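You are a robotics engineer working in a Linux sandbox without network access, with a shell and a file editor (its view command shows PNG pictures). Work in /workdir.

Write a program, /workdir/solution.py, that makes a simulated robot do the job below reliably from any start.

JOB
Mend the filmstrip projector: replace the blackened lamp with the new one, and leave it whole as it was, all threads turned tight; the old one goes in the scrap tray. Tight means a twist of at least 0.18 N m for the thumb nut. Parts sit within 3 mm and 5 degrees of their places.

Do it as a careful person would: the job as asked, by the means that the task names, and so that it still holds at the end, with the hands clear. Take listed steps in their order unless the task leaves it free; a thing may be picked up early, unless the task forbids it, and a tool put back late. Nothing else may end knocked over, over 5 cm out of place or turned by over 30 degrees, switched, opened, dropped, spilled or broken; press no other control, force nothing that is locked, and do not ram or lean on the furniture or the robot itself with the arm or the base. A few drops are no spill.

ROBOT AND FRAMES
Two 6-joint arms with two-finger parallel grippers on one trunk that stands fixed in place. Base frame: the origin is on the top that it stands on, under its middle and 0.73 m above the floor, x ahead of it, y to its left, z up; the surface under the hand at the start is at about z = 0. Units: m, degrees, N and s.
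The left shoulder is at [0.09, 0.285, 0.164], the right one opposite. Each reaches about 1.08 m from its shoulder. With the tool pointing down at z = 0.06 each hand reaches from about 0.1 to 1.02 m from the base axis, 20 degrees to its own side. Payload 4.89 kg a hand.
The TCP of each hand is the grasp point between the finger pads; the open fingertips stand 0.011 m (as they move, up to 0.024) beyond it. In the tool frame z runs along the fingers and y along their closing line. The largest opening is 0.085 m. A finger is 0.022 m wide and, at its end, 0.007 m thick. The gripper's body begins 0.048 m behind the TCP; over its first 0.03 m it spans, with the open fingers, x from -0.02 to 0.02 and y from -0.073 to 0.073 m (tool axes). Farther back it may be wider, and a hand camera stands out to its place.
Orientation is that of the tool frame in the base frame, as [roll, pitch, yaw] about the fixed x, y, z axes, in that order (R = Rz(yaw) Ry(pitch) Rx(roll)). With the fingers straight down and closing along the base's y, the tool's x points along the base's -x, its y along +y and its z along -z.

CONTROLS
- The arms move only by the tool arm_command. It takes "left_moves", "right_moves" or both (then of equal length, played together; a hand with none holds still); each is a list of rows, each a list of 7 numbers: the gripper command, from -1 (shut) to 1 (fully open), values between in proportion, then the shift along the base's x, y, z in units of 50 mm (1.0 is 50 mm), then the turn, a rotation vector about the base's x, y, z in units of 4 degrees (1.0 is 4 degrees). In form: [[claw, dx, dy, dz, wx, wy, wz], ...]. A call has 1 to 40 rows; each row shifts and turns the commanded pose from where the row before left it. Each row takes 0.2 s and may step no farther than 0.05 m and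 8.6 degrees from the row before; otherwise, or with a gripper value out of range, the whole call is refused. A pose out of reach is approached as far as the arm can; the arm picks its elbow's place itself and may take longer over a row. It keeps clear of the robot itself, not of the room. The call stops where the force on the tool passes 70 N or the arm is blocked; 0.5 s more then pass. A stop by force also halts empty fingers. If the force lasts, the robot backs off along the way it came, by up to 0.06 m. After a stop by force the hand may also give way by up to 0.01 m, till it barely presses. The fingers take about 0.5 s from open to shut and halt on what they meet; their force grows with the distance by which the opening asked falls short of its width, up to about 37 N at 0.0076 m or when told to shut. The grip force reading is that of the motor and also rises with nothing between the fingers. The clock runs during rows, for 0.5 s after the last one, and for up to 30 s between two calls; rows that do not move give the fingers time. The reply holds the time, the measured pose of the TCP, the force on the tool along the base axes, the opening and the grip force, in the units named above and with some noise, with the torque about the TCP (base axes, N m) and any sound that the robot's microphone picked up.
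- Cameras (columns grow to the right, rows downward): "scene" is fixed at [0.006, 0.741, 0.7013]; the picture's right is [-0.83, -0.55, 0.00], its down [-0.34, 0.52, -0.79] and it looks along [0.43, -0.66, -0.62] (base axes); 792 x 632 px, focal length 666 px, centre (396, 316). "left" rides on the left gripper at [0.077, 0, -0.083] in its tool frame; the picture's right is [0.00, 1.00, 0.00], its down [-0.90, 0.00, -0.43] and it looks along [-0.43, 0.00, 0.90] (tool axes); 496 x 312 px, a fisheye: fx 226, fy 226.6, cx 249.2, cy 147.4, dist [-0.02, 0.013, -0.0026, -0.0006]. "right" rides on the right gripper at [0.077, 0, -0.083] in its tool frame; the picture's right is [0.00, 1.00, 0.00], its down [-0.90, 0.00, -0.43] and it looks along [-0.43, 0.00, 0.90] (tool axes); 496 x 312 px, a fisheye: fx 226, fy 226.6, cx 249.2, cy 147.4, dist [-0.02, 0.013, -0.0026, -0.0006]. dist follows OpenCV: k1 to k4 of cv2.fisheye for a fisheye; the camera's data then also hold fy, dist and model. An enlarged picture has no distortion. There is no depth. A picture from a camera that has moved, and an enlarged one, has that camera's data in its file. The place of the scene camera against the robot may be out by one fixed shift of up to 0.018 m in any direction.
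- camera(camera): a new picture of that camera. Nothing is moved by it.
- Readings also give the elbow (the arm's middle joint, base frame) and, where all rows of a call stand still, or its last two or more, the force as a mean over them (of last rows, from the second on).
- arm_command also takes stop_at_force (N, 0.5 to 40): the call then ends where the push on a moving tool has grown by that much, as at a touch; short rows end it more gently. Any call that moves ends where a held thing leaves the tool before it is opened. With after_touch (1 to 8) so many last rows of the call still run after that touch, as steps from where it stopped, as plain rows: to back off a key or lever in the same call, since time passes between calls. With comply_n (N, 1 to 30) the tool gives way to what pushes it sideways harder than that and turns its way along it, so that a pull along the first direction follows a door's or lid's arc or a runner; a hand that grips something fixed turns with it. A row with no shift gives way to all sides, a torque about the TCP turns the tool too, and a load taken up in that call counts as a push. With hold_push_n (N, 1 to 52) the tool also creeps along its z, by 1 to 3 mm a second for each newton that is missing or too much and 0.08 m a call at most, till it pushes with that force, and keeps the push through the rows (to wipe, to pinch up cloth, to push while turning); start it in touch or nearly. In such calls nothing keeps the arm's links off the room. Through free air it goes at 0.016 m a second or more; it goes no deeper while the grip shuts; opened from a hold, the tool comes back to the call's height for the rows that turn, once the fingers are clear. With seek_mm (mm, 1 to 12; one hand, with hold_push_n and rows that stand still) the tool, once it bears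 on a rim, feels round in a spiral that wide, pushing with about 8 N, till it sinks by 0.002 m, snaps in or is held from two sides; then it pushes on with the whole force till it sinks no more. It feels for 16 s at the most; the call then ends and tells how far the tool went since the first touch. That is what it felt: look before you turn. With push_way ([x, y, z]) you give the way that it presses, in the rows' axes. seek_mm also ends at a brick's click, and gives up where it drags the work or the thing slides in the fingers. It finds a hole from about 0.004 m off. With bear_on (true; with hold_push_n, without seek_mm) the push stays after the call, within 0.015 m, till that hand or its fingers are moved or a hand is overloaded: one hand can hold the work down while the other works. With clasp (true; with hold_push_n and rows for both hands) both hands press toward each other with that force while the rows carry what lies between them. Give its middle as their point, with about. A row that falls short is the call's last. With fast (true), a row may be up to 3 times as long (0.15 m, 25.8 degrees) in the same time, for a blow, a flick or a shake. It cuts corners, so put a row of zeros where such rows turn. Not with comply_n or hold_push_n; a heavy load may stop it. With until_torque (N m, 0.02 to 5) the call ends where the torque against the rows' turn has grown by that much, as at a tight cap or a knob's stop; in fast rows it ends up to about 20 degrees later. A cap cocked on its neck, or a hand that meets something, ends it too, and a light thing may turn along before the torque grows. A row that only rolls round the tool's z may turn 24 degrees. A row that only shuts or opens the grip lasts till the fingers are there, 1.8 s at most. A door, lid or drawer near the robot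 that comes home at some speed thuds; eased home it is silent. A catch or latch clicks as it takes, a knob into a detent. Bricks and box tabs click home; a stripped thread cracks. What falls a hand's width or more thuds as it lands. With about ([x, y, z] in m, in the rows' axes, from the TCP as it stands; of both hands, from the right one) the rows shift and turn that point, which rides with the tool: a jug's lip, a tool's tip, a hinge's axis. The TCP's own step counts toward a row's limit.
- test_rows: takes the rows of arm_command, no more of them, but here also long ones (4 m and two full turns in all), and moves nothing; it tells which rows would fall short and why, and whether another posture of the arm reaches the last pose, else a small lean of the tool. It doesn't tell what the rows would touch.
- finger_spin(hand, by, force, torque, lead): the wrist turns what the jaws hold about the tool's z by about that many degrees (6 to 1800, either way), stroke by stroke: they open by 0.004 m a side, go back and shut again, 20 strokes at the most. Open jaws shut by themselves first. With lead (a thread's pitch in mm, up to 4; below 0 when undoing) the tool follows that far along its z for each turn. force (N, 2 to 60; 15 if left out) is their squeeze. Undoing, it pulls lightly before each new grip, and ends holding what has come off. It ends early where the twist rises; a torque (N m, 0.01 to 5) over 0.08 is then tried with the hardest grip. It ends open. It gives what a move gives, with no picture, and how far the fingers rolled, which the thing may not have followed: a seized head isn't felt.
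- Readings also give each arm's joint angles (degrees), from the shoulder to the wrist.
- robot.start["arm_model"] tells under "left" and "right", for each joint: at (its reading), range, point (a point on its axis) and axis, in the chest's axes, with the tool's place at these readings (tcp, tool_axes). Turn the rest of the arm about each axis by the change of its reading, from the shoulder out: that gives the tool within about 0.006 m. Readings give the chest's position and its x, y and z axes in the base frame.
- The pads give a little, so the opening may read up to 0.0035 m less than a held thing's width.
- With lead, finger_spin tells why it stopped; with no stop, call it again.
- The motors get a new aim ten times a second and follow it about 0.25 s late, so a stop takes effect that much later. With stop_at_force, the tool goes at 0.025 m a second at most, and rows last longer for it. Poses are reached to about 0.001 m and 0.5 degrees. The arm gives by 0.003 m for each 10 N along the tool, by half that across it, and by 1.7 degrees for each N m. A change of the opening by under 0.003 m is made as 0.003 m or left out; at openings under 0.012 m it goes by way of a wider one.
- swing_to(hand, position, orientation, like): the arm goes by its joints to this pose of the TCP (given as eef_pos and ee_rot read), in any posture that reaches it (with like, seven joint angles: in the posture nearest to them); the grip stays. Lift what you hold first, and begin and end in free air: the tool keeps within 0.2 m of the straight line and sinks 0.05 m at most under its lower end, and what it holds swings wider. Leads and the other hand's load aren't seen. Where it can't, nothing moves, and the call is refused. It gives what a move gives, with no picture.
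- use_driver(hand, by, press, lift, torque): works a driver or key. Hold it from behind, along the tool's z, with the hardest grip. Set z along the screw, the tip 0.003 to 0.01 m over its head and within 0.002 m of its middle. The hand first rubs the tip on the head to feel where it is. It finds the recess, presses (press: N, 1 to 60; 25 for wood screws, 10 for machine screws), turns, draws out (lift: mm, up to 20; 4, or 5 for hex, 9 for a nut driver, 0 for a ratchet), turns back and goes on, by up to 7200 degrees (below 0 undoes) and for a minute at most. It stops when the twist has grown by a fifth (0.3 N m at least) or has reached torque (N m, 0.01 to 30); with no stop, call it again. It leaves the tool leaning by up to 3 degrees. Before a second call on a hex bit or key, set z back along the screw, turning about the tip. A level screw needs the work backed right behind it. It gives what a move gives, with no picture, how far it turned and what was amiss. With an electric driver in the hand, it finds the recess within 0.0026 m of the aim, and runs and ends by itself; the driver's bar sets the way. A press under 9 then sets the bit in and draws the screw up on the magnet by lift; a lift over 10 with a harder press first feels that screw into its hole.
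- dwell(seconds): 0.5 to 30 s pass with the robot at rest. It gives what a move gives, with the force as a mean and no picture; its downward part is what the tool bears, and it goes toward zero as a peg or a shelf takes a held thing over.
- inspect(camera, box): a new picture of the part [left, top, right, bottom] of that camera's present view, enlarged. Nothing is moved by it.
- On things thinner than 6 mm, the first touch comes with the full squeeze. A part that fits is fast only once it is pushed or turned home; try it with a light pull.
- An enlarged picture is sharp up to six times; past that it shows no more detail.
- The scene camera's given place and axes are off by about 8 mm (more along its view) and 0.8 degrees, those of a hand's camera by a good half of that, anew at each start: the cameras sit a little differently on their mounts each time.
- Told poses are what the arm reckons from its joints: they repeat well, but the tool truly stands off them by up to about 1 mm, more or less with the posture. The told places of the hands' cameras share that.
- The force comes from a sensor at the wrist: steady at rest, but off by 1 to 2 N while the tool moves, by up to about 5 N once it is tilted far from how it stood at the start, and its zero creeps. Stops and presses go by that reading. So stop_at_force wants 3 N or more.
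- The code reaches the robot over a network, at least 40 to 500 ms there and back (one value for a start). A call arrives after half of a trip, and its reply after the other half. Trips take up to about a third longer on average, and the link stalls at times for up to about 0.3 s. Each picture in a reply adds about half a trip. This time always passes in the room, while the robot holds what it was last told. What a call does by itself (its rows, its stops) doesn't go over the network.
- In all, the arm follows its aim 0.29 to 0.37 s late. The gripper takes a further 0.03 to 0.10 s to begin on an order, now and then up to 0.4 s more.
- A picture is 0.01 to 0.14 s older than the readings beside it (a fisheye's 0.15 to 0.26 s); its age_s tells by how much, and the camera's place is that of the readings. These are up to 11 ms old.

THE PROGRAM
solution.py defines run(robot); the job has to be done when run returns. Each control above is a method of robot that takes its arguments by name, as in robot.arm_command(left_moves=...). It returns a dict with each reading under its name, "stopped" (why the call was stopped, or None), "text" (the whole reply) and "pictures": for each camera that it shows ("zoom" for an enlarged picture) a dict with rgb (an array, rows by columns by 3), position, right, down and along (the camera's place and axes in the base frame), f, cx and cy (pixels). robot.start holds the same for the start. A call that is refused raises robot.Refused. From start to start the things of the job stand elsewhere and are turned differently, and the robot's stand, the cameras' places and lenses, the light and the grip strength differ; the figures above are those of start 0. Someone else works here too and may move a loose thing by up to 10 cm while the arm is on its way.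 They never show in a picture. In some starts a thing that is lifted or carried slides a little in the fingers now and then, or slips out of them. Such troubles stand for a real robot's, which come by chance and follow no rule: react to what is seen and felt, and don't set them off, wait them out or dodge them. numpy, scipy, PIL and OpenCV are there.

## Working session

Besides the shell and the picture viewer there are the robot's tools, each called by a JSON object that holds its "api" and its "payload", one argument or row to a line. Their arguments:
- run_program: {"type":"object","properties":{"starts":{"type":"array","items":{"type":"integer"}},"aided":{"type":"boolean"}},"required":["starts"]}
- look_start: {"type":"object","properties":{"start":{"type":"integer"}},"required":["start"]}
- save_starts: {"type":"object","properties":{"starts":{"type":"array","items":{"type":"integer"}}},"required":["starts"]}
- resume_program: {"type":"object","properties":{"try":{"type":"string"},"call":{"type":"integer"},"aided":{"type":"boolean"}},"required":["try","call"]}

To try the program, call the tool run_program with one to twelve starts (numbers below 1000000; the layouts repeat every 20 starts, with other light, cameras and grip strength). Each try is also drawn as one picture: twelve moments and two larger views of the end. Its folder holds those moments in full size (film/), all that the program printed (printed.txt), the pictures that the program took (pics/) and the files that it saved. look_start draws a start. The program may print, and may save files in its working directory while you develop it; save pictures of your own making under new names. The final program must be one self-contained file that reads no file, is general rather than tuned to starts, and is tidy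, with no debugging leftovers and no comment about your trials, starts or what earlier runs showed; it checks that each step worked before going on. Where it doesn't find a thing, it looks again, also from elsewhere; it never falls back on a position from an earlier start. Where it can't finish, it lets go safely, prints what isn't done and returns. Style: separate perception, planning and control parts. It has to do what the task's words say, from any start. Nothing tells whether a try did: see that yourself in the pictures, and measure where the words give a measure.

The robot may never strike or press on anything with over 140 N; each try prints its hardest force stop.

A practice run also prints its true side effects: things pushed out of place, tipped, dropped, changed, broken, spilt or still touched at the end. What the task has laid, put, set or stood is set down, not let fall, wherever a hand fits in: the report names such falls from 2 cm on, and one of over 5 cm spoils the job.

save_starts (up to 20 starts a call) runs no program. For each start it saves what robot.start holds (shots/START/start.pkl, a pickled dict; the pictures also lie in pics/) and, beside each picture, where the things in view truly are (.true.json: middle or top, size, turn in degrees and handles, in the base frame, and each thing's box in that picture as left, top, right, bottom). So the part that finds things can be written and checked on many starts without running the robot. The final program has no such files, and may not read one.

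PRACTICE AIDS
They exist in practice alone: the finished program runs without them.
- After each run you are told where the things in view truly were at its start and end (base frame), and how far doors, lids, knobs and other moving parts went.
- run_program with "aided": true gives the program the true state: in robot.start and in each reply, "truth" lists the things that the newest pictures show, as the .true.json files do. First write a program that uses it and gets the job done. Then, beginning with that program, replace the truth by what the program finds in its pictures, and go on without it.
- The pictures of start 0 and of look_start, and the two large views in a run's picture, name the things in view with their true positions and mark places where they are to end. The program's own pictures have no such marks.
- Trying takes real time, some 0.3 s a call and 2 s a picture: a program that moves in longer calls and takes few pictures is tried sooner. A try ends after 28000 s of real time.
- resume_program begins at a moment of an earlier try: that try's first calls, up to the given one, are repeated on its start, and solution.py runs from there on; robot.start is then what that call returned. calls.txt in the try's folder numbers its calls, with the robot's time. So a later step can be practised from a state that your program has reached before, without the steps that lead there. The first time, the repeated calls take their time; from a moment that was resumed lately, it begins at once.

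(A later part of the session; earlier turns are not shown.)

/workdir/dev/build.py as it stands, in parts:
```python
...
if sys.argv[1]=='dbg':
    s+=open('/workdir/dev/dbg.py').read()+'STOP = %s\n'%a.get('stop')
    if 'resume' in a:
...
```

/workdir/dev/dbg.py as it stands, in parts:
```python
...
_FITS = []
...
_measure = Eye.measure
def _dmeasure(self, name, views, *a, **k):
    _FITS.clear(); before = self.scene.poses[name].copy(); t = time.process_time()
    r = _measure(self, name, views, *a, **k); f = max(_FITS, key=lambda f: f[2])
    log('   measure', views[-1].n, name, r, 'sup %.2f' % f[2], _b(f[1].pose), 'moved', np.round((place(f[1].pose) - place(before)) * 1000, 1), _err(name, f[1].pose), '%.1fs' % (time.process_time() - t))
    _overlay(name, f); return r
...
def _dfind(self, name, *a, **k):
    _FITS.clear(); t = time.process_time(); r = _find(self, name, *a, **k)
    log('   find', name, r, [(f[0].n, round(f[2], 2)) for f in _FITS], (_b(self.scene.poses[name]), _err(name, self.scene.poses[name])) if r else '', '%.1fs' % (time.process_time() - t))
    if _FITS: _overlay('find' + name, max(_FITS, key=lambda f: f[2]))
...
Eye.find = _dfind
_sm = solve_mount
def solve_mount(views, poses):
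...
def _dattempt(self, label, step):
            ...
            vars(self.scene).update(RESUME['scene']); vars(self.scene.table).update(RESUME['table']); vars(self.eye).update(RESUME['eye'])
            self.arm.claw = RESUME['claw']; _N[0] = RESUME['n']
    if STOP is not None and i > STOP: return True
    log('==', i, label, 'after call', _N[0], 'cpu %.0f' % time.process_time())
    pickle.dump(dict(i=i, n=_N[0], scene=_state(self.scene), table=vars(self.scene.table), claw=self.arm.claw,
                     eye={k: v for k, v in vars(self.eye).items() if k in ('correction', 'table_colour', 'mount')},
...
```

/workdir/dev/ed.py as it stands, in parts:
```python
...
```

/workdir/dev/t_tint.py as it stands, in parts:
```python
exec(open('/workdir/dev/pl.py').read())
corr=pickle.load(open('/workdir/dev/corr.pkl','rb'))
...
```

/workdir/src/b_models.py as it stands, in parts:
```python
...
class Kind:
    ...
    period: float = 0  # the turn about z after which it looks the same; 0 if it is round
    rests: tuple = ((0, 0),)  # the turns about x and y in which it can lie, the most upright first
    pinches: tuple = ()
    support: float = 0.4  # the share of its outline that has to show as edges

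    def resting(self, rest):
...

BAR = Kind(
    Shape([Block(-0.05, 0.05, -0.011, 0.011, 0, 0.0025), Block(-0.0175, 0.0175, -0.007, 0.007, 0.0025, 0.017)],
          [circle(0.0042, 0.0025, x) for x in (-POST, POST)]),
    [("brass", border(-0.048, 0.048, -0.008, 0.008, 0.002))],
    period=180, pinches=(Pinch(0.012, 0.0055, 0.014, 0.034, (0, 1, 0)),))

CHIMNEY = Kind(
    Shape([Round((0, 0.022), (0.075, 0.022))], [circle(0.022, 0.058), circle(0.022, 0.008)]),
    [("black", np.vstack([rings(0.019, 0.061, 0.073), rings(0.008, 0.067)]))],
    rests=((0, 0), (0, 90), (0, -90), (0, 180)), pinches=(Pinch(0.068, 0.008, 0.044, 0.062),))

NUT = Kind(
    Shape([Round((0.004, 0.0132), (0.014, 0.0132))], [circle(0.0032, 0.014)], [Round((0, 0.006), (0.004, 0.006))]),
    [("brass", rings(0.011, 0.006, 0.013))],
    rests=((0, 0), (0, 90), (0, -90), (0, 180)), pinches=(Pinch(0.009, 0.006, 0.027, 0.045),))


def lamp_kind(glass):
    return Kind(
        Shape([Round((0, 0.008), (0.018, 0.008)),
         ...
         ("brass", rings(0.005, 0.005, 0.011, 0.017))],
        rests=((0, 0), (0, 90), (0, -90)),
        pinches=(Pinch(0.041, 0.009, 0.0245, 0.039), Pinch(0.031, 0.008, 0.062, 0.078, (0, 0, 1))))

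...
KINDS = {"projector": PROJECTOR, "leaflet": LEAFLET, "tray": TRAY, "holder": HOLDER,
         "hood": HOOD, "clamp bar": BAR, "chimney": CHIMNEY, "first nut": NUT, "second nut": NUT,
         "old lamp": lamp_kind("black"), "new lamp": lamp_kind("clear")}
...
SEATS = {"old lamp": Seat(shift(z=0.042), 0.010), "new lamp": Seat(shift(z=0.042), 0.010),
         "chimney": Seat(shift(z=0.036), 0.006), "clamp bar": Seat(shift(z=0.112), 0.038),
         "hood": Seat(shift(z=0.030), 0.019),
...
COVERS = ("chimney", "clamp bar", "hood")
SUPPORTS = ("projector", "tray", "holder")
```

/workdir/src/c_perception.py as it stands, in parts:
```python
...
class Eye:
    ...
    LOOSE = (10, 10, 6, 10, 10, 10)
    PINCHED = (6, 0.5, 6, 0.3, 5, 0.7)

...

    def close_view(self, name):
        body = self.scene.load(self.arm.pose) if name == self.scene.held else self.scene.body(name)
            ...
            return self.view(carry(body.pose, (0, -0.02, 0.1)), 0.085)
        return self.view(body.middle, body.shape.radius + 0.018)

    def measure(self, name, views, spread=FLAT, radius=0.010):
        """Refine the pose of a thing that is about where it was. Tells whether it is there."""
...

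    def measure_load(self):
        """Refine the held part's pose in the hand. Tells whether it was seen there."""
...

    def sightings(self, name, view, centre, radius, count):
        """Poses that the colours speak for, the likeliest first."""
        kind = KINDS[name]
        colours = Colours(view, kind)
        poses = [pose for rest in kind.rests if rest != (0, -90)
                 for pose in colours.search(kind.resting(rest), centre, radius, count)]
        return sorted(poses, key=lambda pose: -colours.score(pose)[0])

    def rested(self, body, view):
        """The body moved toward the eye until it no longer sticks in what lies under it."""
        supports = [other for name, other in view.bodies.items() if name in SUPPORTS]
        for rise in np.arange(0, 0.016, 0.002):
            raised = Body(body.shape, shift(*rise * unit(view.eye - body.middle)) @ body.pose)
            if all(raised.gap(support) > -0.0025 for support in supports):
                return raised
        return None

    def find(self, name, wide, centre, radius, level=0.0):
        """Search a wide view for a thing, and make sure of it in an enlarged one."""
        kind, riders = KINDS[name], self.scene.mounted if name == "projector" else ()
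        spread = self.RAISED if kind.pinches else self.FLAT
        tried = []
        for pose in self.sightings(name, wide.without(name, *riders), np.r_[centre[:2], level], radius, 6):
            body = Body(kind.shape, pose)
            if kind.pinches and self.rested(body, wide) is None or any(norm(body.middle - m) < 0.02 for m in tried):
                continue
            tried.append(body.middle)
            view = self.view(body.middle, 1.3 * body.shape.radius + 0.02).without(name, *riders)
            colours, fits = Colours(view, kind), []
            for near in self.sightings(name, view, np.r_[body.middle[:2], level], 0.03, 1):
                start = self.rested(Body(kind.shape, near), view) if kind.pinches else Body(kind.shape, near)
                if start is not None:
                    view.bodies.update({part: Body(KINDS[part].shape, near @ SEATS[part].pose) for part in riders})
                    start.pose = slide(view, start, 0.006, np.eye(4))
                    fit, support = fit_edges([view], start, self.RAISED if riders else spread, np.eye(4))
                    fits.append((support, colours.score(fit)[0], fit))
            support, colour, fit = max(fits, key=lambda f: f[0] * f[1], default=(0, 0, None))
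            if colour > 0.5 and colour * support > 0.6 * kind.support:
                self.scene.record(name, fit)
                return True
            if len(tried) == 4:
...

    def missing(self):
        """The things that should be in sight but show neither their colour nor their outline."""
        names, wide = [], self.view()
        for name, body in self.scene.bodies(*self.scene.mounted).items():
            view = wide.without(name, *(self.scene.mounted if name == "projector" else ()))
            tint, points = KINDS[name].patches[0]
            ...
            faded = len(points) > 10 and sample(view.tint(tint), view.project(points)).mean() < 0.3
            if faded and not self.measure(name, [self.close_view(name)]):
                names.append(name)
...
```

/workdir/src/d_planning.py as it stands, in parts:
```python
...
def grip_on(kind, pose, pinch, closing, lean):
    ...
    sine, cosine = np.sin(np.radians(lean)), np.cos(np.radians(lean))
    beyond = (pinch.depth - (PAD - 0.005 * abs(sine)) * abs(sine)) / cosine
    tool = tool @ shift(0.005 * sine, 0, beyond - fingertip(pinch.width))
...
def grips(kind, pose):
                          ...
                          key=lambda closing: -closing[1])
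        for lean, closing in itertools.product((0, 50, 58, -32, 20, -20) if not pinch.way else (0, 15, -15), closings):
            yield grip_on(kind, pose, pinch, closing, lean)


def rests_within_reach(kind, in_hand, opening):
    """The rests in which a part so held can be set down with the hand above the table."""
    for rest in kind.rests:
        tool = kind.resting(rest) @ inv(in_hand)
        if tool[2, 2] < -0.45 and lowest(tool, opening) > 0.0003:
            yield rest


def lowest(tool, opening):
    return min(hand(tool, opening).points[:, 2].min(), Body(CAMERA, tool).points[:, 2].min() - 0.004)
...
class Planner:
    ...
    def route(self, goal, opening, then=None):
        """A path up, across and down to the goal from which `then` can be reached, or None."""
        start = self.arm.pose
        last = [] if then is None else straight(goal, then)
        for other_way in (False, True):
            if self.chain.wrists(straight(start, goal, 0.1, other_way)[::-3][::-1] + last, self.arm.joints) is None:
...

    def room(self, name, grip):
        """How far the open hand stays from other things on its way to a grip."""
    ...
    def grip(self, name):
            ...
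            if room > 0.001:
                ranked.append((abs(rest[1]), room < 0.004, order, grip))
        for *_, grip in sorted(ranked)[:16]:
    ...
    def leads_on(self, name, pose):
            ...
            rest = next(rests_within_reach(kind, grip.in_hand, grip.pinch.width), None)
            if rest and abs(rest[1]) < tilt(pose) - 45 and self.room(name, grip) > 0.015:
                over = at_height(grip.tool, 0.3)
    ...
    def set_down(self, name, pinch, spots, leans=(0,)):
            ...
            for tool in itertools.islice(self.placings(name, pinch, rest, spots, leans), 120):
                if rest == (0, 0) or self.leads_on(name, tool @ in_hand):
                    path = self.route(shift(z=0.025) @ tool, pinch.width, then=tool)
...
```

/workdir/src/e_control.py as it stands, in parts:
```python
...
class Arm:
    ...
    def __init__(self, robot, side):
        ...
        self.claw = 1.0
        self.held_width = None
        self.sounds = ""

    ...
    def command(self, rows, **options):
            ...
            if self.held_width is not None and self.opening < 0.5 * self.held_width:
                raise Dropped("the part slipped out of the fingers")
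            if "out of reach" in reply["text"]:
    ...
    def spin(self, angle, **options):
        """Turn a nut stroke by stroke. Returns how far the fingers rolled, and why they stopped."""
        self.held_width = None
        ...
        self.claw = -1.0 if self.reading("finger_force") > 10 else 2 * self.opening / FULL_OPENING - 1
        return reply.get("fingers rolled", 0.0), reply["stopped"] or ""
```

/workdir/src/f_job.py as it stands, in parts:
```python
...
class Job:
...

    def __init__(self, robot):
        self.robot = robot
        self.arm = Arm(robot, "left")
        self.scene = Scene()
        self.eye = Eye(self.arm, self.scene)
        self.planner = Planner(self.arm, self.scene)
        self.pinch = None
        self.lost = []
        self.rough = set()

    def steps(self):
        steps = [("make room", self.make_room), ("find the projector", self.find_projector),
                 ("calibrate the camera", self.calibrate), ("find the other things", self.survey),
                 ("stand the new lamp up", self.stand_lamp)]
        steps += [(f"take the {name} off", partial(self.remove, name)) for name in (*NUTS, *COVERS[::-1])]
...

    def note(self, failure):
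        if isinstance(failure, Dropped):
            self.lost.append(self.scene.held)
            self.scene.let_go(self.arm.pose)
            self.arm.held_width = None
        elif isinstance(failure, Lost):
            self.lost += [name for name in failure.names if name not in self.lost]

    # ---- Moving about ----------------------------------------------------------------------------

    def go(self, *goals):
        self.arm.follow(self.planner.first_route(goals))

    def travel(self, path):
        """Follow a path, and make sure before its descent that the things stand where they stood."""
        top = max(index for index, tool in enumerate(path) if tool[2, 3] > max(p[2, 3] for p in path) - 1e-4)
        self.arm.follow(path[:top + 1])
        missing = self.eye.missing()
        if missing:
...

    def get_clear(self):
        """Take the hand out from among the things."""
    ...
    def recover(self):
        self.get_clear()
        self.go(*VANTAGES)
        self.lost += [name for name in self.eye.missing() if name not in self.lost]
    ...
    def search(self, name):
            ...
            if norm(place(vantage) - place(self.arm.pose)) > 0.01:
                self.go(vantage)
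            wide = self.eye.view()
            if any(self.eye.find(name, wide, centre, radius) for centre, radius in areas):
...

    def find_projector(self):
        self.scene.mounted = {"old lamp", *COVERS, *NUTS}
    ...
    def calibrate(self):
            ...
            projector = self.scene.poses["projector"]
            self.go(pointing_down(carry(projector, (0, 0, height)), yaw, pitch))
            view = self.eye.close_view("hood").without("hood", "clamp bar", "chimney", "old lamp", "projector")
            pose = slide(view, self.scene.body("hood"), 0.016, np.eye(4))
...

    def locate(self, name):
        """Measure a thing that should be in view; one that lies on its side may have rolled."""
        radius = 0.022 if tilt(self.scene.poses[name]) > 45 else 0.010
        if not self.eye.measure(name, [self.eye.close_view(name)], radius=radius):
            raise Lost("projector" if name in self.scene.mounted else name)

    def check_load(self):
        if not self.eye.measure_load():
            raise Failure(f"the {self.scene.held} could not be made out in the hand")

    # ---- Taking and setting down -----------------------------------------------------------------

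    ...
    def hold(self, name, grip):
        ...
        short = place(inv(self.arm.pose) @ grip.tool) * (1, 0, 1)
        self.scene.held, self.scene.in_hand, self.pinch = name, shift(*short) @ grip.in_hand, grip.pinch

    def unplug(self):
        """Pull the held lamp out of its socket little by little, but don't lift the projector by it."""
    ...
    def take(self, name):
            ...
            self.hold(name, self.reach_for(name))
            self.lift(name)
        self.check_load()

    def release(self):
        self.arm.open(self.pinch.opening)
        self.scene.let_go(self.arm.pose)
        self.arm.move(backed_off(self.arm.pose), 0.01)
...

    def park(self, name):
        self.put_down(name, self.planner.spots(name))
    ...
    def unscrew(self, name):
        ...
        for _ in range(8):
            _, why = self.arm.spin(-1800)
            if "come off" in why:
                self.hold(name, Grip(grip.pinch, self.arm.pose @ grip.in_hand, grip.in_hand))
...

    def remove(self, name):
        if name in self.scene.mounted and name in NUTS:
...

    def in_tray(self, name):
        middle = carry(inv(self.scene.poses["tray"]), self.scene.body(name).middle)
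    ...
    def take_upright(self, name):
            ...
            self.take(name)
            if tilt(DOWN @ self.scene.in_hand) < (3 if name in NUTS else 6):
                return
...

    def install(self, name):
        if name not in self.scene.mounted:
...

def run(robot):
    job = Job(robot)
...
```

```bash
cd /workdir && cp -r src /tmp/src_v1 && python - <<'E'
exec(open('dev/ed.py').read())
# ---- models
sub('b','''    rests: tuple = ((0, 0),)  # the turns about x and y in which it can lie, the most upright first
    pinches: tuple = ()
''','''    rests: tuple = ((0, 0),)  # the turns about x and y in which it can lie
    topples: tuple = ()  # turns from which it falls by itself into a more upright rest
    pinches: tuple = ()  # the first is the one with which it goes on the projector
''')
between('b','BAR = Kind(','CHIMNEY = Kind(','''BAR = Kind(
    Shape([Block(-0.05, 0.05, -0.011, 0.011, 0, 0.0038), Block(-0.0178, 0.0178, -0.007, 0.007, 0.0038, 0.0165)],
          [circle(0.0042, z, x) for x in (-POST, POST) for z in (0, 0.0038)]),
    [("brass", np.vstack([border(-0.048, 0.048, -0.008, 0.008, 0.002), patch(-0.015, 0.015, -0.004, 0.004, 0.013, 4, 2)]))],
    period=180, rests=((0, 0), (107, 0), (180, 0)), topples=((35, 0), (135, 0)),
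    pinches=(Pinch(0.012, 0.0055, 0.014, 0.034, (0, 1, 0)), Pinch(0.0165, 0.0055, 0.0356, 0.052, (1, 0, 0)),
             Pinch(0.002, 0.003, 0.022, 0.034, (0, 1, 0))))

''')
sub('b','rests=((0, 0), (0, 90), (0, -90), (0, 180)), pinches=(Pinch(0.068, 0.008, 0.044, 0.062),))','rests=((0, 0), (0, 90), (0, 180)),\n    pinches=(Pinch(0.068, 0.008, 0.044, 0.062), Pinch(0.0375, 0.012, 0.044, 0.062), Pinch(0.012, 0.008, 0.044, 0.062)))')
between('b','NUT = Kind(','def lamp_kind','''NUT = Kind(
    Shape([Round((0.004, 0.0132), (0.014, 0.0132)), Round((0, 0.006), (0.004, 0.006))],
          [circle(0.0032, z) for z in (0, 0.014)]),
    [("brass", rings(0.011, 0.006, 0.013))],
    rests=((0, 0), (0, 90), (0, 180)), pinches=(Pinch(0.009, 0.006, 0.027, 0.045),))


''')
sub('b','''        rests=((0, 0), (0, 90), (0, -90)),
        pinches=(Pinch(0.041, 0.009, 0.0245, 0.039), Pinch(0.031, 0.008, 0.062, 0.078, (0, 0, 1))))''','''        rests=((0, 0), (0, 90)), support=0.35,
        pinches=(Pinch(0.041, 0.009, 0.0245, 0.039), Pinch(0.031, 0.008, 0.062, 0.078, (0, 0, 1))))''')
sub('b','Seat(shift(z=0.112), 0.038)','Seat(shift(z=0.1115), 0.038)')
sub('b','SUPPORTS = ("projector", "tray", "holder")','SUPPORTS = ("projector", "hood", "tray", "holder")')

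# ---- perception
between('c','    def sightings(self','    def missing(self','''    def sightings(self, name, view, centre, radius, count):
        """Poses that the colours speak for, the likeliest first."""
        kind = KINDS[name]
        colours = Colours(view, kind)
        poses = [pose for rest in kind.rests for pose in colours.search(kind.resting(rest), centre, radius, count)]
        return sorted(poses, key=lambda pose: -colours.score(pose)[0])

    def perches(self, body, view, height):
        """The places on the line of sight, up to that much higher, where something would bear the body."""
        supports = [other for name, other in view.bodies.items() if name in SUPPORTS]
        way = (view.eye - body.middle) / (view.eye - body.middle)[2]
        raised = [Body(body.shape, shift(*rise * way) @ body.pose) for rise in np.arange(0, height, 0.002)]
        free = [all(trial.gap(support) > -0.0025 for support in supports) for trial in raised]
        return [trial for trial, here, below in zip(raised, free, [False, *free]) if here and not below]

    def best_fit(self, name, views, bodies, spread, riders=()):
        """Fit a thing from each of some rough poses. Returns the best pose, or None if none convinces."""
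        kind, fits = KINDS[name], []
        colours = Colours(views[-1], kind)
        for body in bodies:
            views[-1].bodies.update({part: Body(KINDS[part].shape, body.pose @ SEATS[part].pose) for part in riders})
            start = Body(body.shape, slide(views[-1], body, 0.006, np.eye(4)))
            pose, support = fit_edges(views, start, spread, np.eye(4))
            fits.append((support, colours.score(pose)[0], pose))
        support, colour, pose = max(fits, key=lambda fit: fit[0] * fit[1] ** 0.5, default=(0, 0, None))
        return pose if colour > 0.5 and colour * support > 0.7 * kind.support else None

    def guesses(self, name, view, body):
        """The ways in which a thing may lie about where the given body is."""
        kind, level = KINDS[name], max(body.points[:, 2].min(), 0)
        near = [Body(kind.shape, pose) for pose in self.sightings(name, view, np.r_[body.middle[:2], level], 0.03, 1)]
        return [perch for guess in near for perch in self.perches(guess, view, 0.016)] if kind.pinches else near

    def find(self, name, wide, centre, radius):
        """Search a wide view for a thing, and make sure of it in an enlarged one."""
        kind, riders = KINDS[name], self.scene.mounted if name == "projector" else ()
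        wide, tried = wide.without(name, *riders), []
        for pose in self.sightings(name, wide, np.r_[centre[:2], 0], radius, 6):
            seen = Body(kind.shape, pose)
            bodies = self.perches(seen, wide, 0.15) if kind.pinches else [seen]
            if not bodies or any(norm(seen.middle - middle) < 0.02 for middle in tried):
                continue
            tried.append(seen.middle)
            view = self.view(bodies[-1].middle, 1.3 * kind.shape.radius + 0.02).without(name, *riders)
            guesses = [guess for body in bodies for guess in self.guesses(name, view, body)]
            pose = self.best_fit(name, [view], guesses, self.RAISED if kind.pinches or riders else self.FLAT, riders)
            if pose is not None:
                self.scene.record(name, pose)
                return True
            if len(tried) == 4:
                break
        return False

    def make_out(self, name, views):
        """Tell from close views which way a part lies, and measure it. Tells whether it is there."""
        views, body = [view.without(name) for view in views], self.scene.body(name)
        pose = self.best_fit(name, views, [body, *self.guesses(name, views[-1], body)], self.LOOSE)
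        if pose is not None:
            self.scene.record(name, pose)
        return pose is not None

    def finds_seated(self, name):
        """Whether a part is on its seat or in its guide over it; if so, it counts as mounted."""
        kind, seat = KINDS[name], self.scene.seat(name)
        view = self.view(carry(seat, kind.shape.middle), kind.shape.radius + 0.03).without(name)
        pose, support = max((fit_edges([view], Body(kind.shape, shift(z=rise) @ seat), self.GUIDED, np.eye(4))
                             for rise in np.arange(0, SEATS[name].entry, 0.003)), key=lambda fit: fit[1])
        seated = support > kind.support and Colours(view.without(*self.scene.mounted), kind).score(pose)[0] > 0.5
        if seated:
            self.scene.record(name, pose)
            self.scene.mounted.add(name)
        return seated

''')
sub('c','''    PINCHED = (6''','''    GUIDED = (0.5, 0.5, 4, 2, 2, 2)
    PINCHED = (6''')

# ---- planning
sub('d','''    beyond = (pinch.depth - (PAD''','''    depth = min(pinch.depth, tool[2, 3] - carry(pose, kind.shape.points)[:, 2].min() - 0.001)
    beyond = (depth - (PAD''')
sub('d','''        for lean, closing in itertools.product((0, 50, 58, -32, 20, -20) if not pinch.way else (0, 15, -15), closings):
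            yield grip_on(kind, pose, pinch, closing, lean)''','''        for lean, closing in itertools.product((0, 20, -20, 50, 58, -32), closings):
            grip = grip_on(kind, pose, pinch, closing, lean)
            if hand(grip.tool, pinch.opening).gap(Body(kind.shape, pose)) > 0.0005:
                yield grip''')
between('d','def rests_within_reach','def lowest','''def rests_within_reach(kind, in_hand, opening):
    """The turns in which a part so held can be set down with the hand above the table, the most upright first."""
    for rest in sorted({(side * x, side * y) for x, y in kind.rests + kind.topples for side in (1, -1)}, key=norm):
        tool = kind.resting(rest) @ inv(in_hand)
        if tool[2, 2] < -0.45 and lowest(tool, opening) > 0.0003:
            yield rest


''')
sub('d','''        """A path up, across and down to the goal from which `then` can be reached, or None."""
        start = self.arm.pose
        last = [] if then is None else straight(goal, then)
''','''        """A path up, across and down to the goal, or None. From there `then` can be reached and left again."""
        start, last = self.arm.pose, []
        if then is not None:
            away = backed_off(then, 0.07)
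            last = straight(goal, then) + straight(then, away) + straight(away, shift(z=0.15) @ away, 0.05)
''')
sub('d','''    def room(self, name, grip):''','''    def lookouts(self, point, unlike=()):
        """Poses from which the hand's camera sees a point from near by, but not as the given views do."""
        for height, aside, yaw in itertools.product((0.11, 0.16, 0.22), (0, 0.07, -0.07), (0, 90, -90, 180)):
            tool = pointing_down(point + (0, 0, height), yaw) @ shift(y=aside)
            if all(norm((carry(tool, CAMERA.middle) - view.eye)[:2]) > 0.055 for view in unlike):
                yield tool

    def room(self, name, grip):''')
sub('d','ranked.append((abs(rest[1]), room','ranked.append((norm(rest), room')
sub('d','if rest and abs(rest[1]) < tilt(pose) - 45','if rest and norm(rest) < tilt(pose) - 45')
sub('d','''                if rest == (0, 0) or self.leads_on(name, tool @ in_hand):''','''                if norm(rest) == 0 or tuple(np.abs(rest)) in KINDS[name].topples or self.leads_on(name, tool @ in_hand):''')
E
cat > /tmp/t.py <<'E'
exec(open('dev/pl.py').read())
for name in ('first nut','clamp bar','chimney','new lamp','hood'):
    k=KINDS[name]
    for rest in k.rests:
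        T=shift(0.3,0,0)@k.resting(rest); out={}
        for g in grips(k,T):
            if lowest(g.tool,g.pinch.width)>0:
                r=next(rests_within_reach(k,g.in_hand,g.pinch.width),None)
                if r is not None:
                    lean=round(180-tilt(g.tool)); out.setdefault(int(norm(r)),set()).add((k.pinches.index(g.pinch),lean,round(1000*hand(g.tool,g.pinch.opening).gap(Body(k.shape,T)),1),round(1000*lowest(k.resting(r)@inv(g.in_hand),g.pinch.width),1)))
        m=min(out); print(name,rest,'->',m,sorted(out[m])[:6])
E
python /tmp/t.py
```

```text
first nut (0, 0) -> 0 [(0, 0, np.float64(9.3), np.float64(3.0)), (0, 20, np.float64(9.3), np.float64(3.0)), (0, 20, np.float64(9.4), np.float64(3.0)), (0, 32, np.float64(9.3), np.float64(3.0)), (0, 50, np.float64(9.3), np.float64(3.0)), (0, 58, np.float64(9.3), np.float64(3.0))]
first nut (0, 90) -> 0 [(0, 58, np.float64(9.3), np.float64(0.5))]
first nut (0, 180) -> 90 [(0, 32, np.float64(9.3), np.float64(1.6)), (0, 50, np.float64(9.3), np.float64(5.4)), (0, 58, np.float64(9.5), np.float64(7.9))]
clamp bar (0, 0) -> 0 [(0, 0, np.float64(7.1), np.float64(6.5)), (0, 20, np.float64(7.1), np.float64(6.5)), (0, 32, np.float64(7.0), np.float64(6.5)), (0, 50, np.float64(6.9), np.float64(6.5)), (0, 58, np.float64(6.8), np.float64(6.5)), (1, 0, np.float64(8.2), np.float64(11.0))]
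clamp bar (107, 0) -> 35 [(1, 50, np.float64(1.5), np.float64(14.3)), (1, 58, np.float64(3.2), np.float64(16.6))]
clamp bar (180, 0) -> 180 [(0, 0, np.float64(6.0), np.float64(1.0)), (0, 20, np.float64(6.0), np.float64(1.0)), (0, 32, np.float64(6.0), np.float64(1.0)), (0, 50, np.float64(6.0), np.float64(1.0)), (0, 58, np.float64(6.0), np.float64(1.0)), (2, 0, np.float64(6.0), np.float64(11.5))]
chimney (0, 0) -> 0 [(0, 0, np.float64(9.0), np.float64(60.0)), (0, 20, np.float64(9.0), np.float64(60.0)), (0, 32, np.float64(9.0), np.float64(60.0)), (0, 50, np.float64(9.0), np.float64(60.0)), (0, 58, np.float64(9.0), np.float64(60.0)), (1, 0, np.float64(9.0), np.float64(25.5))]
chimney (0, 90) -> 0 [(0, 32, np.float64(9.0), np.float64(54.2)), (0, 50, np.float64(9.0), np.float64(55.5)), (0, 58, np.float64(9.0), np.float64(56.3)), (1, 32, np.float64(9.0), np.float64(21.2)), (1, 50, np.float64(9.0), np.float64(20.2)), (1, 58, np.float64(9.0), np.float64(19.4))]
chimney (0, 180) -> 90 [(0, 50, np.float64(9.0), np.float64(11.9)), (0, 58, np.float64(9.0), np.float64(13.5)), (1, 32, np.float64(9.0), np.float64(5.7)), (1, 50, np.float64(9.0), np.float64(4.7)), (1, 58, np.float64(9.0), np.float64(3.9)), (2, 32, np.float64(9.0), np.float64(8.2))]
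new lamp (0, 0) -> 0 [(0, 0, np.float64(7.2), np.float64(32.0)), (0, 20, np.float64(7.2), np.float64(32.0)), (0, 32, np.float64(7.2), np.float64(32.0)), (0, 50, np.float64(7.2), np.float64(32.0)), (0, 58, np.float64(7.2), np.float64(32.0))]
new lamp (0, 90) -> 0 [(0, 32, np.float64(7.2), np.float64(26.6)), (0, 50, np.float64(7.2), np.float64(27.3)), (0, 58, np.float64(7.2), np.float64(27.7))]
hood (0, 0) -> 0 [(0, 0, np.float64(11.0), np.float64(85.0)), (0, 20, np.float64(11.0), np.float64(85.0)), (0, 32, np.float64(11.0), np.float64(85.0)), (0, 50, np.float64(11.0), np.float64(85.0)), (0, 58, np.float64(9.9), np.float64(85.0))]
```

```bash
cd /workdir && python - <<'E'
exec(open('dev/ed.py').read())
sub('d','''            if hand(grip.tool, pinch.opening).gap(Body(kind.shape, pose)) > 0.0005:''','''            if hand(grip.tool, pinch.width + 0.004).gap(Body(kind.shape, pose)) > 0.001:''')
sub('b','rests=((0, 0), (0, 90), (0, 180)), pinches=(Pinch(0.009, 0.006, 0.027, 0.045),))','rests=((0, 0), (0, 90), (0, 180)), topples=((0, 15),), pinches=(Pinch(0.009, 0.006, 0.027, 0.045),))')
sub('b','Pinch(0.0165, 0.0055, 0.0356, 0.052, (1, 0, 0))','Pinch(0.0185, 0.0055, 0.0356, 0.052, (1, 0, 0))')
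sub('b','Pinch(0.002, 0.003, 0.022, 0.034, (0, 1, 0))','Pinch(0.002, 0.0025, 0.022, 0.032, (0, 1, 0))')

between('f','    def __init__(self, robot):','    def steps','''    def __init__(self, robot):
        self.robot = robot
        self.arm = Arm(robot, "left")
        self.scene = Scene()
        self.eye = Eye(self.arm, self.scene)
        self.planner = Planner(self.arm, self.scene)
        self.pinch = None
        self.lost = set()  # things that have to be looked for
        self.rough = set()  # things that were only seen from afar
        self.fitted = set()  # parts that were put on and felt to go home

''')
between('f','    def note(self','    # ---- Moving about','''    def note(self, failure):
        if isinstance(failure, Dropped):
            self.lost.add(self.scene.held)
            self.scene.mounted.discard(self.scene.held)
            self.scene.let_go(self.arm.pose)
        elif isinstance(failure, Lost):
            self.lost.update(failure.names)

    def give_up(self):
        """Set down what is held, and take the hand away."""
        for step in (self.get_clear, lambda: self.scene.held and self.park(self.scene.held), self.get_clear, self.withdraw):
            try:
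                step()
            except Failure as failure:
                print(f"While stopping: {failure}.")
                self.note(failure)

''')
between('f','    def get_clear(self','    def find_projector','''    def withdraw(self):
        self.go(*VANTAGES)

    def get_clear(self):
        """Take the hand out from among the things."""
        if self.scene.held:
            for _ in range(5):
                if not self.planner.passable(self.arm.pose, self.arm.opening):
                    self.arm.move(shift(z=0.03) @ self.arm.pose, 0.008)
        else:
            self.arm.open(np.clip(self.arm.opening + 0.012, 0.03, FULL_OPENING))
            if not self.planner.passable(self.arm.pose, self.arm.opening):
                self.arm.move(backed_off(self.arm.pose), 0.01)

    def recover(self):
        self.get_clear()
        self.withdraw()
        self.lost.update(self.eye.missing(self.lost))
        for name in [name for name in KINDS if name in self.lost]:
            self.search(name)
            self.lost.remove(name)

    # ---- Looking ---------------------------------------------------------------------------------

    def still_seated(self, name):
        """Whether a part that was last on or over its seat is there."""
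        self.scene.mounted.discard(name)
        seat = self.scene.seat(name)
        if name in self.scene.poses and norm((place(self.scene.poses[name]) - place(seat))[:2]) < 0.04:
            views = []
            for _ in range(2):
                self.go(self.planner.lookouts(carry(seat, KINDS[name].shape.middle), views))
                self.locate("projector")
                views.append(self.eye.view(carry(self.scene.seat(name), KINDS[name].shape.middle),
                                           KINDS[name].shape.radius + 0.03))
                if self.eye.finds_seated(name, views[-1]):
                    return True
        self.fitted.discard(name)
        return False

    def search(self, name):
        """Find a thing anew: on its seat, near where it was or anywhere, from one vantage after another."""
        if name in SEATS and self.still_seated(name):
            return
        areas, vantages = [(WORK_MIDDLE, WORK_RADIUS)], [[vantage] for vantage in VANTAGES]
        if name in self.scene.poses:
            middle = self.scene.body(name).middle
            areas.insert(0, (middle, 0.14))
            vantages.insert(0, [pointing_down((*middle[:2], 0.3), yaw, 15) for yaw in (0, 180)] + VANTAGES)
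        for goals in vantages:
            self.go(goals)
            wide = self.eye.view()
            if any(self.eye.find(name, wide, centre, radius) for centre, radius in areas):
                self.rough.add(name)
                return
        raise Failure(f"the {name} was not found")

    def examine(self, name):
        """Measure a part that may lie in any way, and what it may lie on, from two sides."""
        views = []
        for _ in range(2):
            middle = self.scene.body(name).middle
            self.go(self.planner.lookouts(middle, views))
            for support in ("projector", "tray", "holder"):
                if self.scene.body(support).distance(middle) < 0.06:
                    self.eye.measure(support, self.eye.close_view(support))
            views.append(self.eye.close_view(name, 0.03))
            if not self.eye.make_out(name, views):
                raise Lost(name)
        self.rough.remove(name)

''')
sub('f','''    def go(self, *goals):
        self.arm.follow(self.planner.first_route(goals))''','''    def go(self, goals):
        """Go to the first of some poses that can be reached."""
        self.arm.follow(self.planner.first_route(goals))''')
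sub('f','self.go(*VANTAGES)','self.go(VANTAGES)')
sub('f','self.go(pointing_down(carry(projector, (0, 0, height)), yaw, pitch))','self.go([pointing_down(carry(projector, (0, 0, height)), yaw, pitch)])')
sub('f','''            self.go(vantage)
            self.scene.table''','''            self.go([vantage])
            self.scene.table''')
between('f','    def locate(self','    # ---- Taking and setting','''    def locate(self, name):
        """Measure a thing that should be in view; one that lies on its side may have rolled."""
        radius = 0.022 if tilt(self.scene.poses[name]) > 45 else 0.010
        if not self.eye.measure(name, self.eye.close_view(name), radius):
            raise Lost("projector", name) if name in self.scene.mounted else Lost(name)

''')
sub('f','''        self.scene.held, self.scene.in_hand, self.pinch = name, shift(*short) @ grip.in_hand, grip.pinch
''','''        self.scene.held, self.scene.in_hand, self.pinch = name, shift(*short) @ grip.in_hand, grip.pinch
        self.fitted.discard(name)
''')
sub('f','''            self.lift(name)
        self.check_load()
''','''            self.lift(name)
        self.scene.mounted.discard(name)
        if not self.eye.measure_load():
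            self.park(name)
            raise Lost(name)
''')
between('f','        self.check_load()\n        tool = goal','    def park','''        slack = 0.005 if self.eye.measure_load() else 0.022
        tool = goal @ inv(self.scene.in_hand)
        self.arm.move(shift(z=slack + 0.005) @ tool)
        touched = self.arm.feel(shift(z=-slack - 0.003) @ tool, 4)
        if not touched or self.arm.pose[2, 3] > tool[2, 3] + slack:
            raise Failure(f"the {name} did not come to rest where it should")
        self.release()
        self.scene.poses[name][2, 3] = goal[2, 3]
        if not (tilt(goal) < 10 and self.eye.measure(name, self.eye.close_view(name))):
            self.search(name)

''')
between('f','    def remove(self','    def in_tray','''    def in_the_way(self, name):
        x, y, _ = carry(inv(self.scene.poses["projector"]), self.scene.body(name).middle)
        return self.scene.held == name or abs(x) < 0.07 and -0.16 < y < 0.05

    def remove(self, name):
        if name in self.scene.mounted and name in NUTS and self.scene.held != name:
            self.unscrew(name)
        if self.in_the_way(name):
            self.take(name)
            self.park(name)

''')
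sub('f','if tilt(DOWN @ self.scene.in_hand) < (3 if name in NUTS else 6):','if self.pinch is KINDS[name].pinches[0] and tilt(DOWN @ self.scene.in_hand) < (3 if name in NUTS else 6):')
s=open('src/f_job.py').read().replace('        self.check_load()\n','        self.eye.measure_load()\n'); open('src/f_job.py','w').write(s)
between('f','    def install(self','def run(','''    def verify(self, name):
        """Make sure that a part that was let go of sits on its seat."""
        self.fitted.add(name)
        self.scene.poses[name] = self.scene.seat(name)
        self.locate(name)

    def install(self, name):
        if name in self.fitted:
            return
        self.take_upright(name)
        self.arm.sounds = ""
        self.offer(name)
        if self.height_over_seat(name) > 0.005:
            self.arm.press(8, seek_mm=3)
            self.arm.move(turned(self.arm.pose, turn(*rotation_between(self.arm.pose, self.over_seat(name, 0)))))
            self.arm.feel(shift(z=-0.004 - self.height_over_seat(name)) @ self.arm.pose)
        if self.height_over_seat(name) > 0.005:
            raise Failure(f"the {name} does not go down on its seat")
        if name == "new lamp":
            self.push_home(name)
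        self.scene.mounted.add(name)
        self.release()
        self.verify(name)

    def start_nut(self, name):
        """Bring a nut onto its thread. Returns the grip on it."""
        if name in self.scene.mounted and self.scene.held != name:
            return self.reach_for(name)
        self.take_upright(name)
        self.offer(name)
        if self.height_over_seat(name) > 0.011:
            self.arm.press(8, seek_mm=3)
        if self.height_over_seat(name) > 0.011:
            raise Failure(f"the {name} does not go onto its post")
        self.scene.let_go(self.arm.pose)
        self.scene.mounted.add(name)
        return Grip(self.pinch, self.scene.poses[name], self.scene.in_hand)

    def fasten(self, name):
        if name in self.fitted:
            return
        grip = self.start_nut(name)
        for _ in range(6):
            if "rose to the torque" in self.arm.spin(1800, torque=0.27):
                self.arm.move(backed_off(self.arm.pose), 0.01)
                return self.verify(name)
            self.centre_on(name, grip)
        raise Failure(f"the {name} does not get tight")

    def check(self):
        """Look the work over, and leave the hand high over it."""
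        self.scrap()
        for name in NUTS:
            self.fasten(name)
        for names in (("tray", "old lamp"), ("projector", "hood", *NUTS)):
            self.go(self.planner.lookouts(self.scene.body(names[1]).middle))
            for name in names:
                self.locate(name)
        self.withdraw()
        if not self.in_tray("old lamp"):
            raise Failure("the old lamp is not in the tray")


''')
sub('f','''            _, why = self.arm.spin(-1800)
            if "come off" in why:''','''            if "come off" in self.arm.spin(-1800):''')
sub('f','''        if not job.attempt(label, step):
''','''        if not job.attempt(label, step):
            job.give_up()
''')
sub('e','"""Turn a nut stroke by stroke. Returns how far the fingers rolled, and why they stopped."""','"""Turn a nut stroke by stroke. Returns why the fingers stopped."""')
sub('e','return reply.get("fingers rolled", 0.0), reply["stopped"] or ""','return reply["stopped"] or ""')
sub('e','''                raise Dropped(''','''                self.held_width = None
                raise Dropped(''')
# perception API
sub('c','''    def close_view(self, name):''','''    def close_view(self, name, margin=0.018):''')
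sub('c','body.shape.radius + 0.018)','body.shape.radius + margin)')
between('c','    def measure(self','    def measure_load','''    def measure(self, name, view, radius=0.010):
        """Refine the place and heading of a thing that is about where it was. Tells whether it is there."""
        view = view.without(name)
        pose = slide(view, self.scene.body(name), radius, np.eye(4))
        pose, support = fit_edges([view], Body(KINDS[name].shape, pose), self.FLAT, np.eye(4))
        there = support > KINDS[name].support
        if there:
            self.scene.record(name, pose)
        return there

''')
sub('c','''    def finds_seated(self, name):''','''    def finds_seated(self, name, view):''')
sub('c','''        kind, seat = KINDS[name], self.scene.seat(name)
        view = self.view(carry(seat, kind.shape.middle), kind.shape.radius + 0.03).without(name)
''','''        kind, seat, view = KINDS[name], self.scene.seat(name), view.without(name)
''')
sub('c','''    def missing(self):
        """The things that should be in sight but show neither their colour nor their outline."""''','''    def missing(self, known=()):
        """The things, besides those known to be, that should be in sight but show neither colour nor outline."""''')
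sub('c','self.scene.bodies(*self.scene.mounted).items():\n            view = wide','self.scene.bodies(*self.scene.mounted, *known).items():\n            view = wide')
sub('c','self.measure(name, [self.close_view(name)])','self.measure(name, self.close_view(name))')
# debug hooks
d='dev/dbg.py'
sub(d,'def _dmeasure(self, name, views, *a, **k):','def _dmeasure(self, name, view, *a, **k):')
sub(d,'r = _measure(self, name, views, *a, **k)','r = _measure(self, name, view, *a, **k)')
sub(d,"log('   measure', views[-1].n,","log('   measure', view.n,")
sub(d,"_sm = solve_mount","""def _logged(fn):
    f = getattr(Eye, fn)
    def g(self, name, *a, **k):
        _FITS.clear(); t = time.process_time(); r = f(self, name, *a, **k)
        log('  ', fn, _N[0], name, r, [(round(tilt(x[1].pose)), round(x[2], 2)) for x in _FITS], (_b(self.scene.poses[name]), _err(name, self.scene.poses[name])) if r else '', '%.1fs' % (time.process_time() - t))
        if _FITS: _overlay(fn + name, max(_FITS, key=lambda x: x[2]))
        return r
    setattr(Eye, fn, g)
_logged('make_out'); _logged('finds_seated')
_sm = solve_mount""")
sub(d,"[(f[0].n, round(f[2], 2)) for f in _FITS], (_b","[(f[0].n, round(tilt(f[1].pose)), round(f[2], 2)) for f in _FITS], (_b")
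sub(d,"self.arm.claw = RESUME['claw']; _N[0] = RESUME['n']","self.arm.claw = RESUME['claw']; _N[0] = RESUME['n']; vars(self).update(RESUME.get('job', {}))")
sub(d,"claw=self.arm.claw,","claw=self.arm.claw, job=dict(lost=self.lost, rough=self.rough, fitted=self.fitted),")
E
grep -n "check_load\|self.go(" src/f_job.py; python /tmp/t.py | sed 's/np.float64//g' | cut -c1-220 | head -8; python dev/build.py dbg
```

```text
96:        self.go(VANTAGES)
126:                self.go(self.planner.lookouts(carry(seat, KINDS[name].shape.middle), views))
145:            self.go(goals)
157:            self.go(self.planner.lookouts(middle, views))
177:            self.go([pointing_down(carry(projector, (0, 0, height)), yaw, pitch)])
196:            self.go([vantage])
437:            self.go(self.planner.lookouts(self.scene.body(names[1]).middle))
first nut (0, 0) -> 0 [(0, 0, (9.3), (3.0)), (0, 20, (9.3), (3.0)), (0, 20, (9.4), (3.0)), (0, 32, (9.3), (3.0)), (0, 50, (9.3), (3.0)), (0, 58, (9.3), (3.0))]
first nut (0, 90) -> 0 [(0, 58, (9.3), (0.5))]
first nut (0, 180) -> 90 [(0, 32, (9.3), (1.6)), (0, 50, (9.3), (5.4)), (0, 58, (9.5), (7.9))]
clamp bar (0, 0) -> 0 [(0, 0, (7.1), (6.5)), (0, 20, (7.1), (6.5)), (0, 32, (7.0), (6.5)), (0, 50, (6.9), (6.5)), (0, 58, (6.8), (6.5)), (1, 0, (8.2), (13.0))]
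clamp bar (107, 0) -> 35 [(1, 20, (2.0), (10.1)), (1, 32, (1.9), (12.0)), (1, 50, (3.8), (16.3)), (1, 58, (5.6), (18.8))]
clamp bar (180, 0) -> 180 [(2, 0, (5.0), (12.0)), (2, 20, (5.0), (12.0)), (2, 32, (5.0), (12.0)), (2, 50, (5.0), (12.0)), (2, 58, (5.0), (12.0))]
chimney (0, 0) -> 0 [(0, 0, (9.0), (60.0)), (0, 20, (9.0), (60.0)), (0, 32, (9.0), (60.0)), (0, 50, (9.0), (60.0)), (0, 58, (9.0), (60.0)), (1, 0, (9.0), (25.5))]
chimney (0, 90) -> 0 [(0, 32, (9.0), (54.2)), (0, 50, (9.0), (55.5)), (0, 58, (9.0), (56.3)), (1, 32, (9.0), (21.2)), (1, 50, (9.0), (20.2)), (1, 58, (9.0), (19.4))]
```

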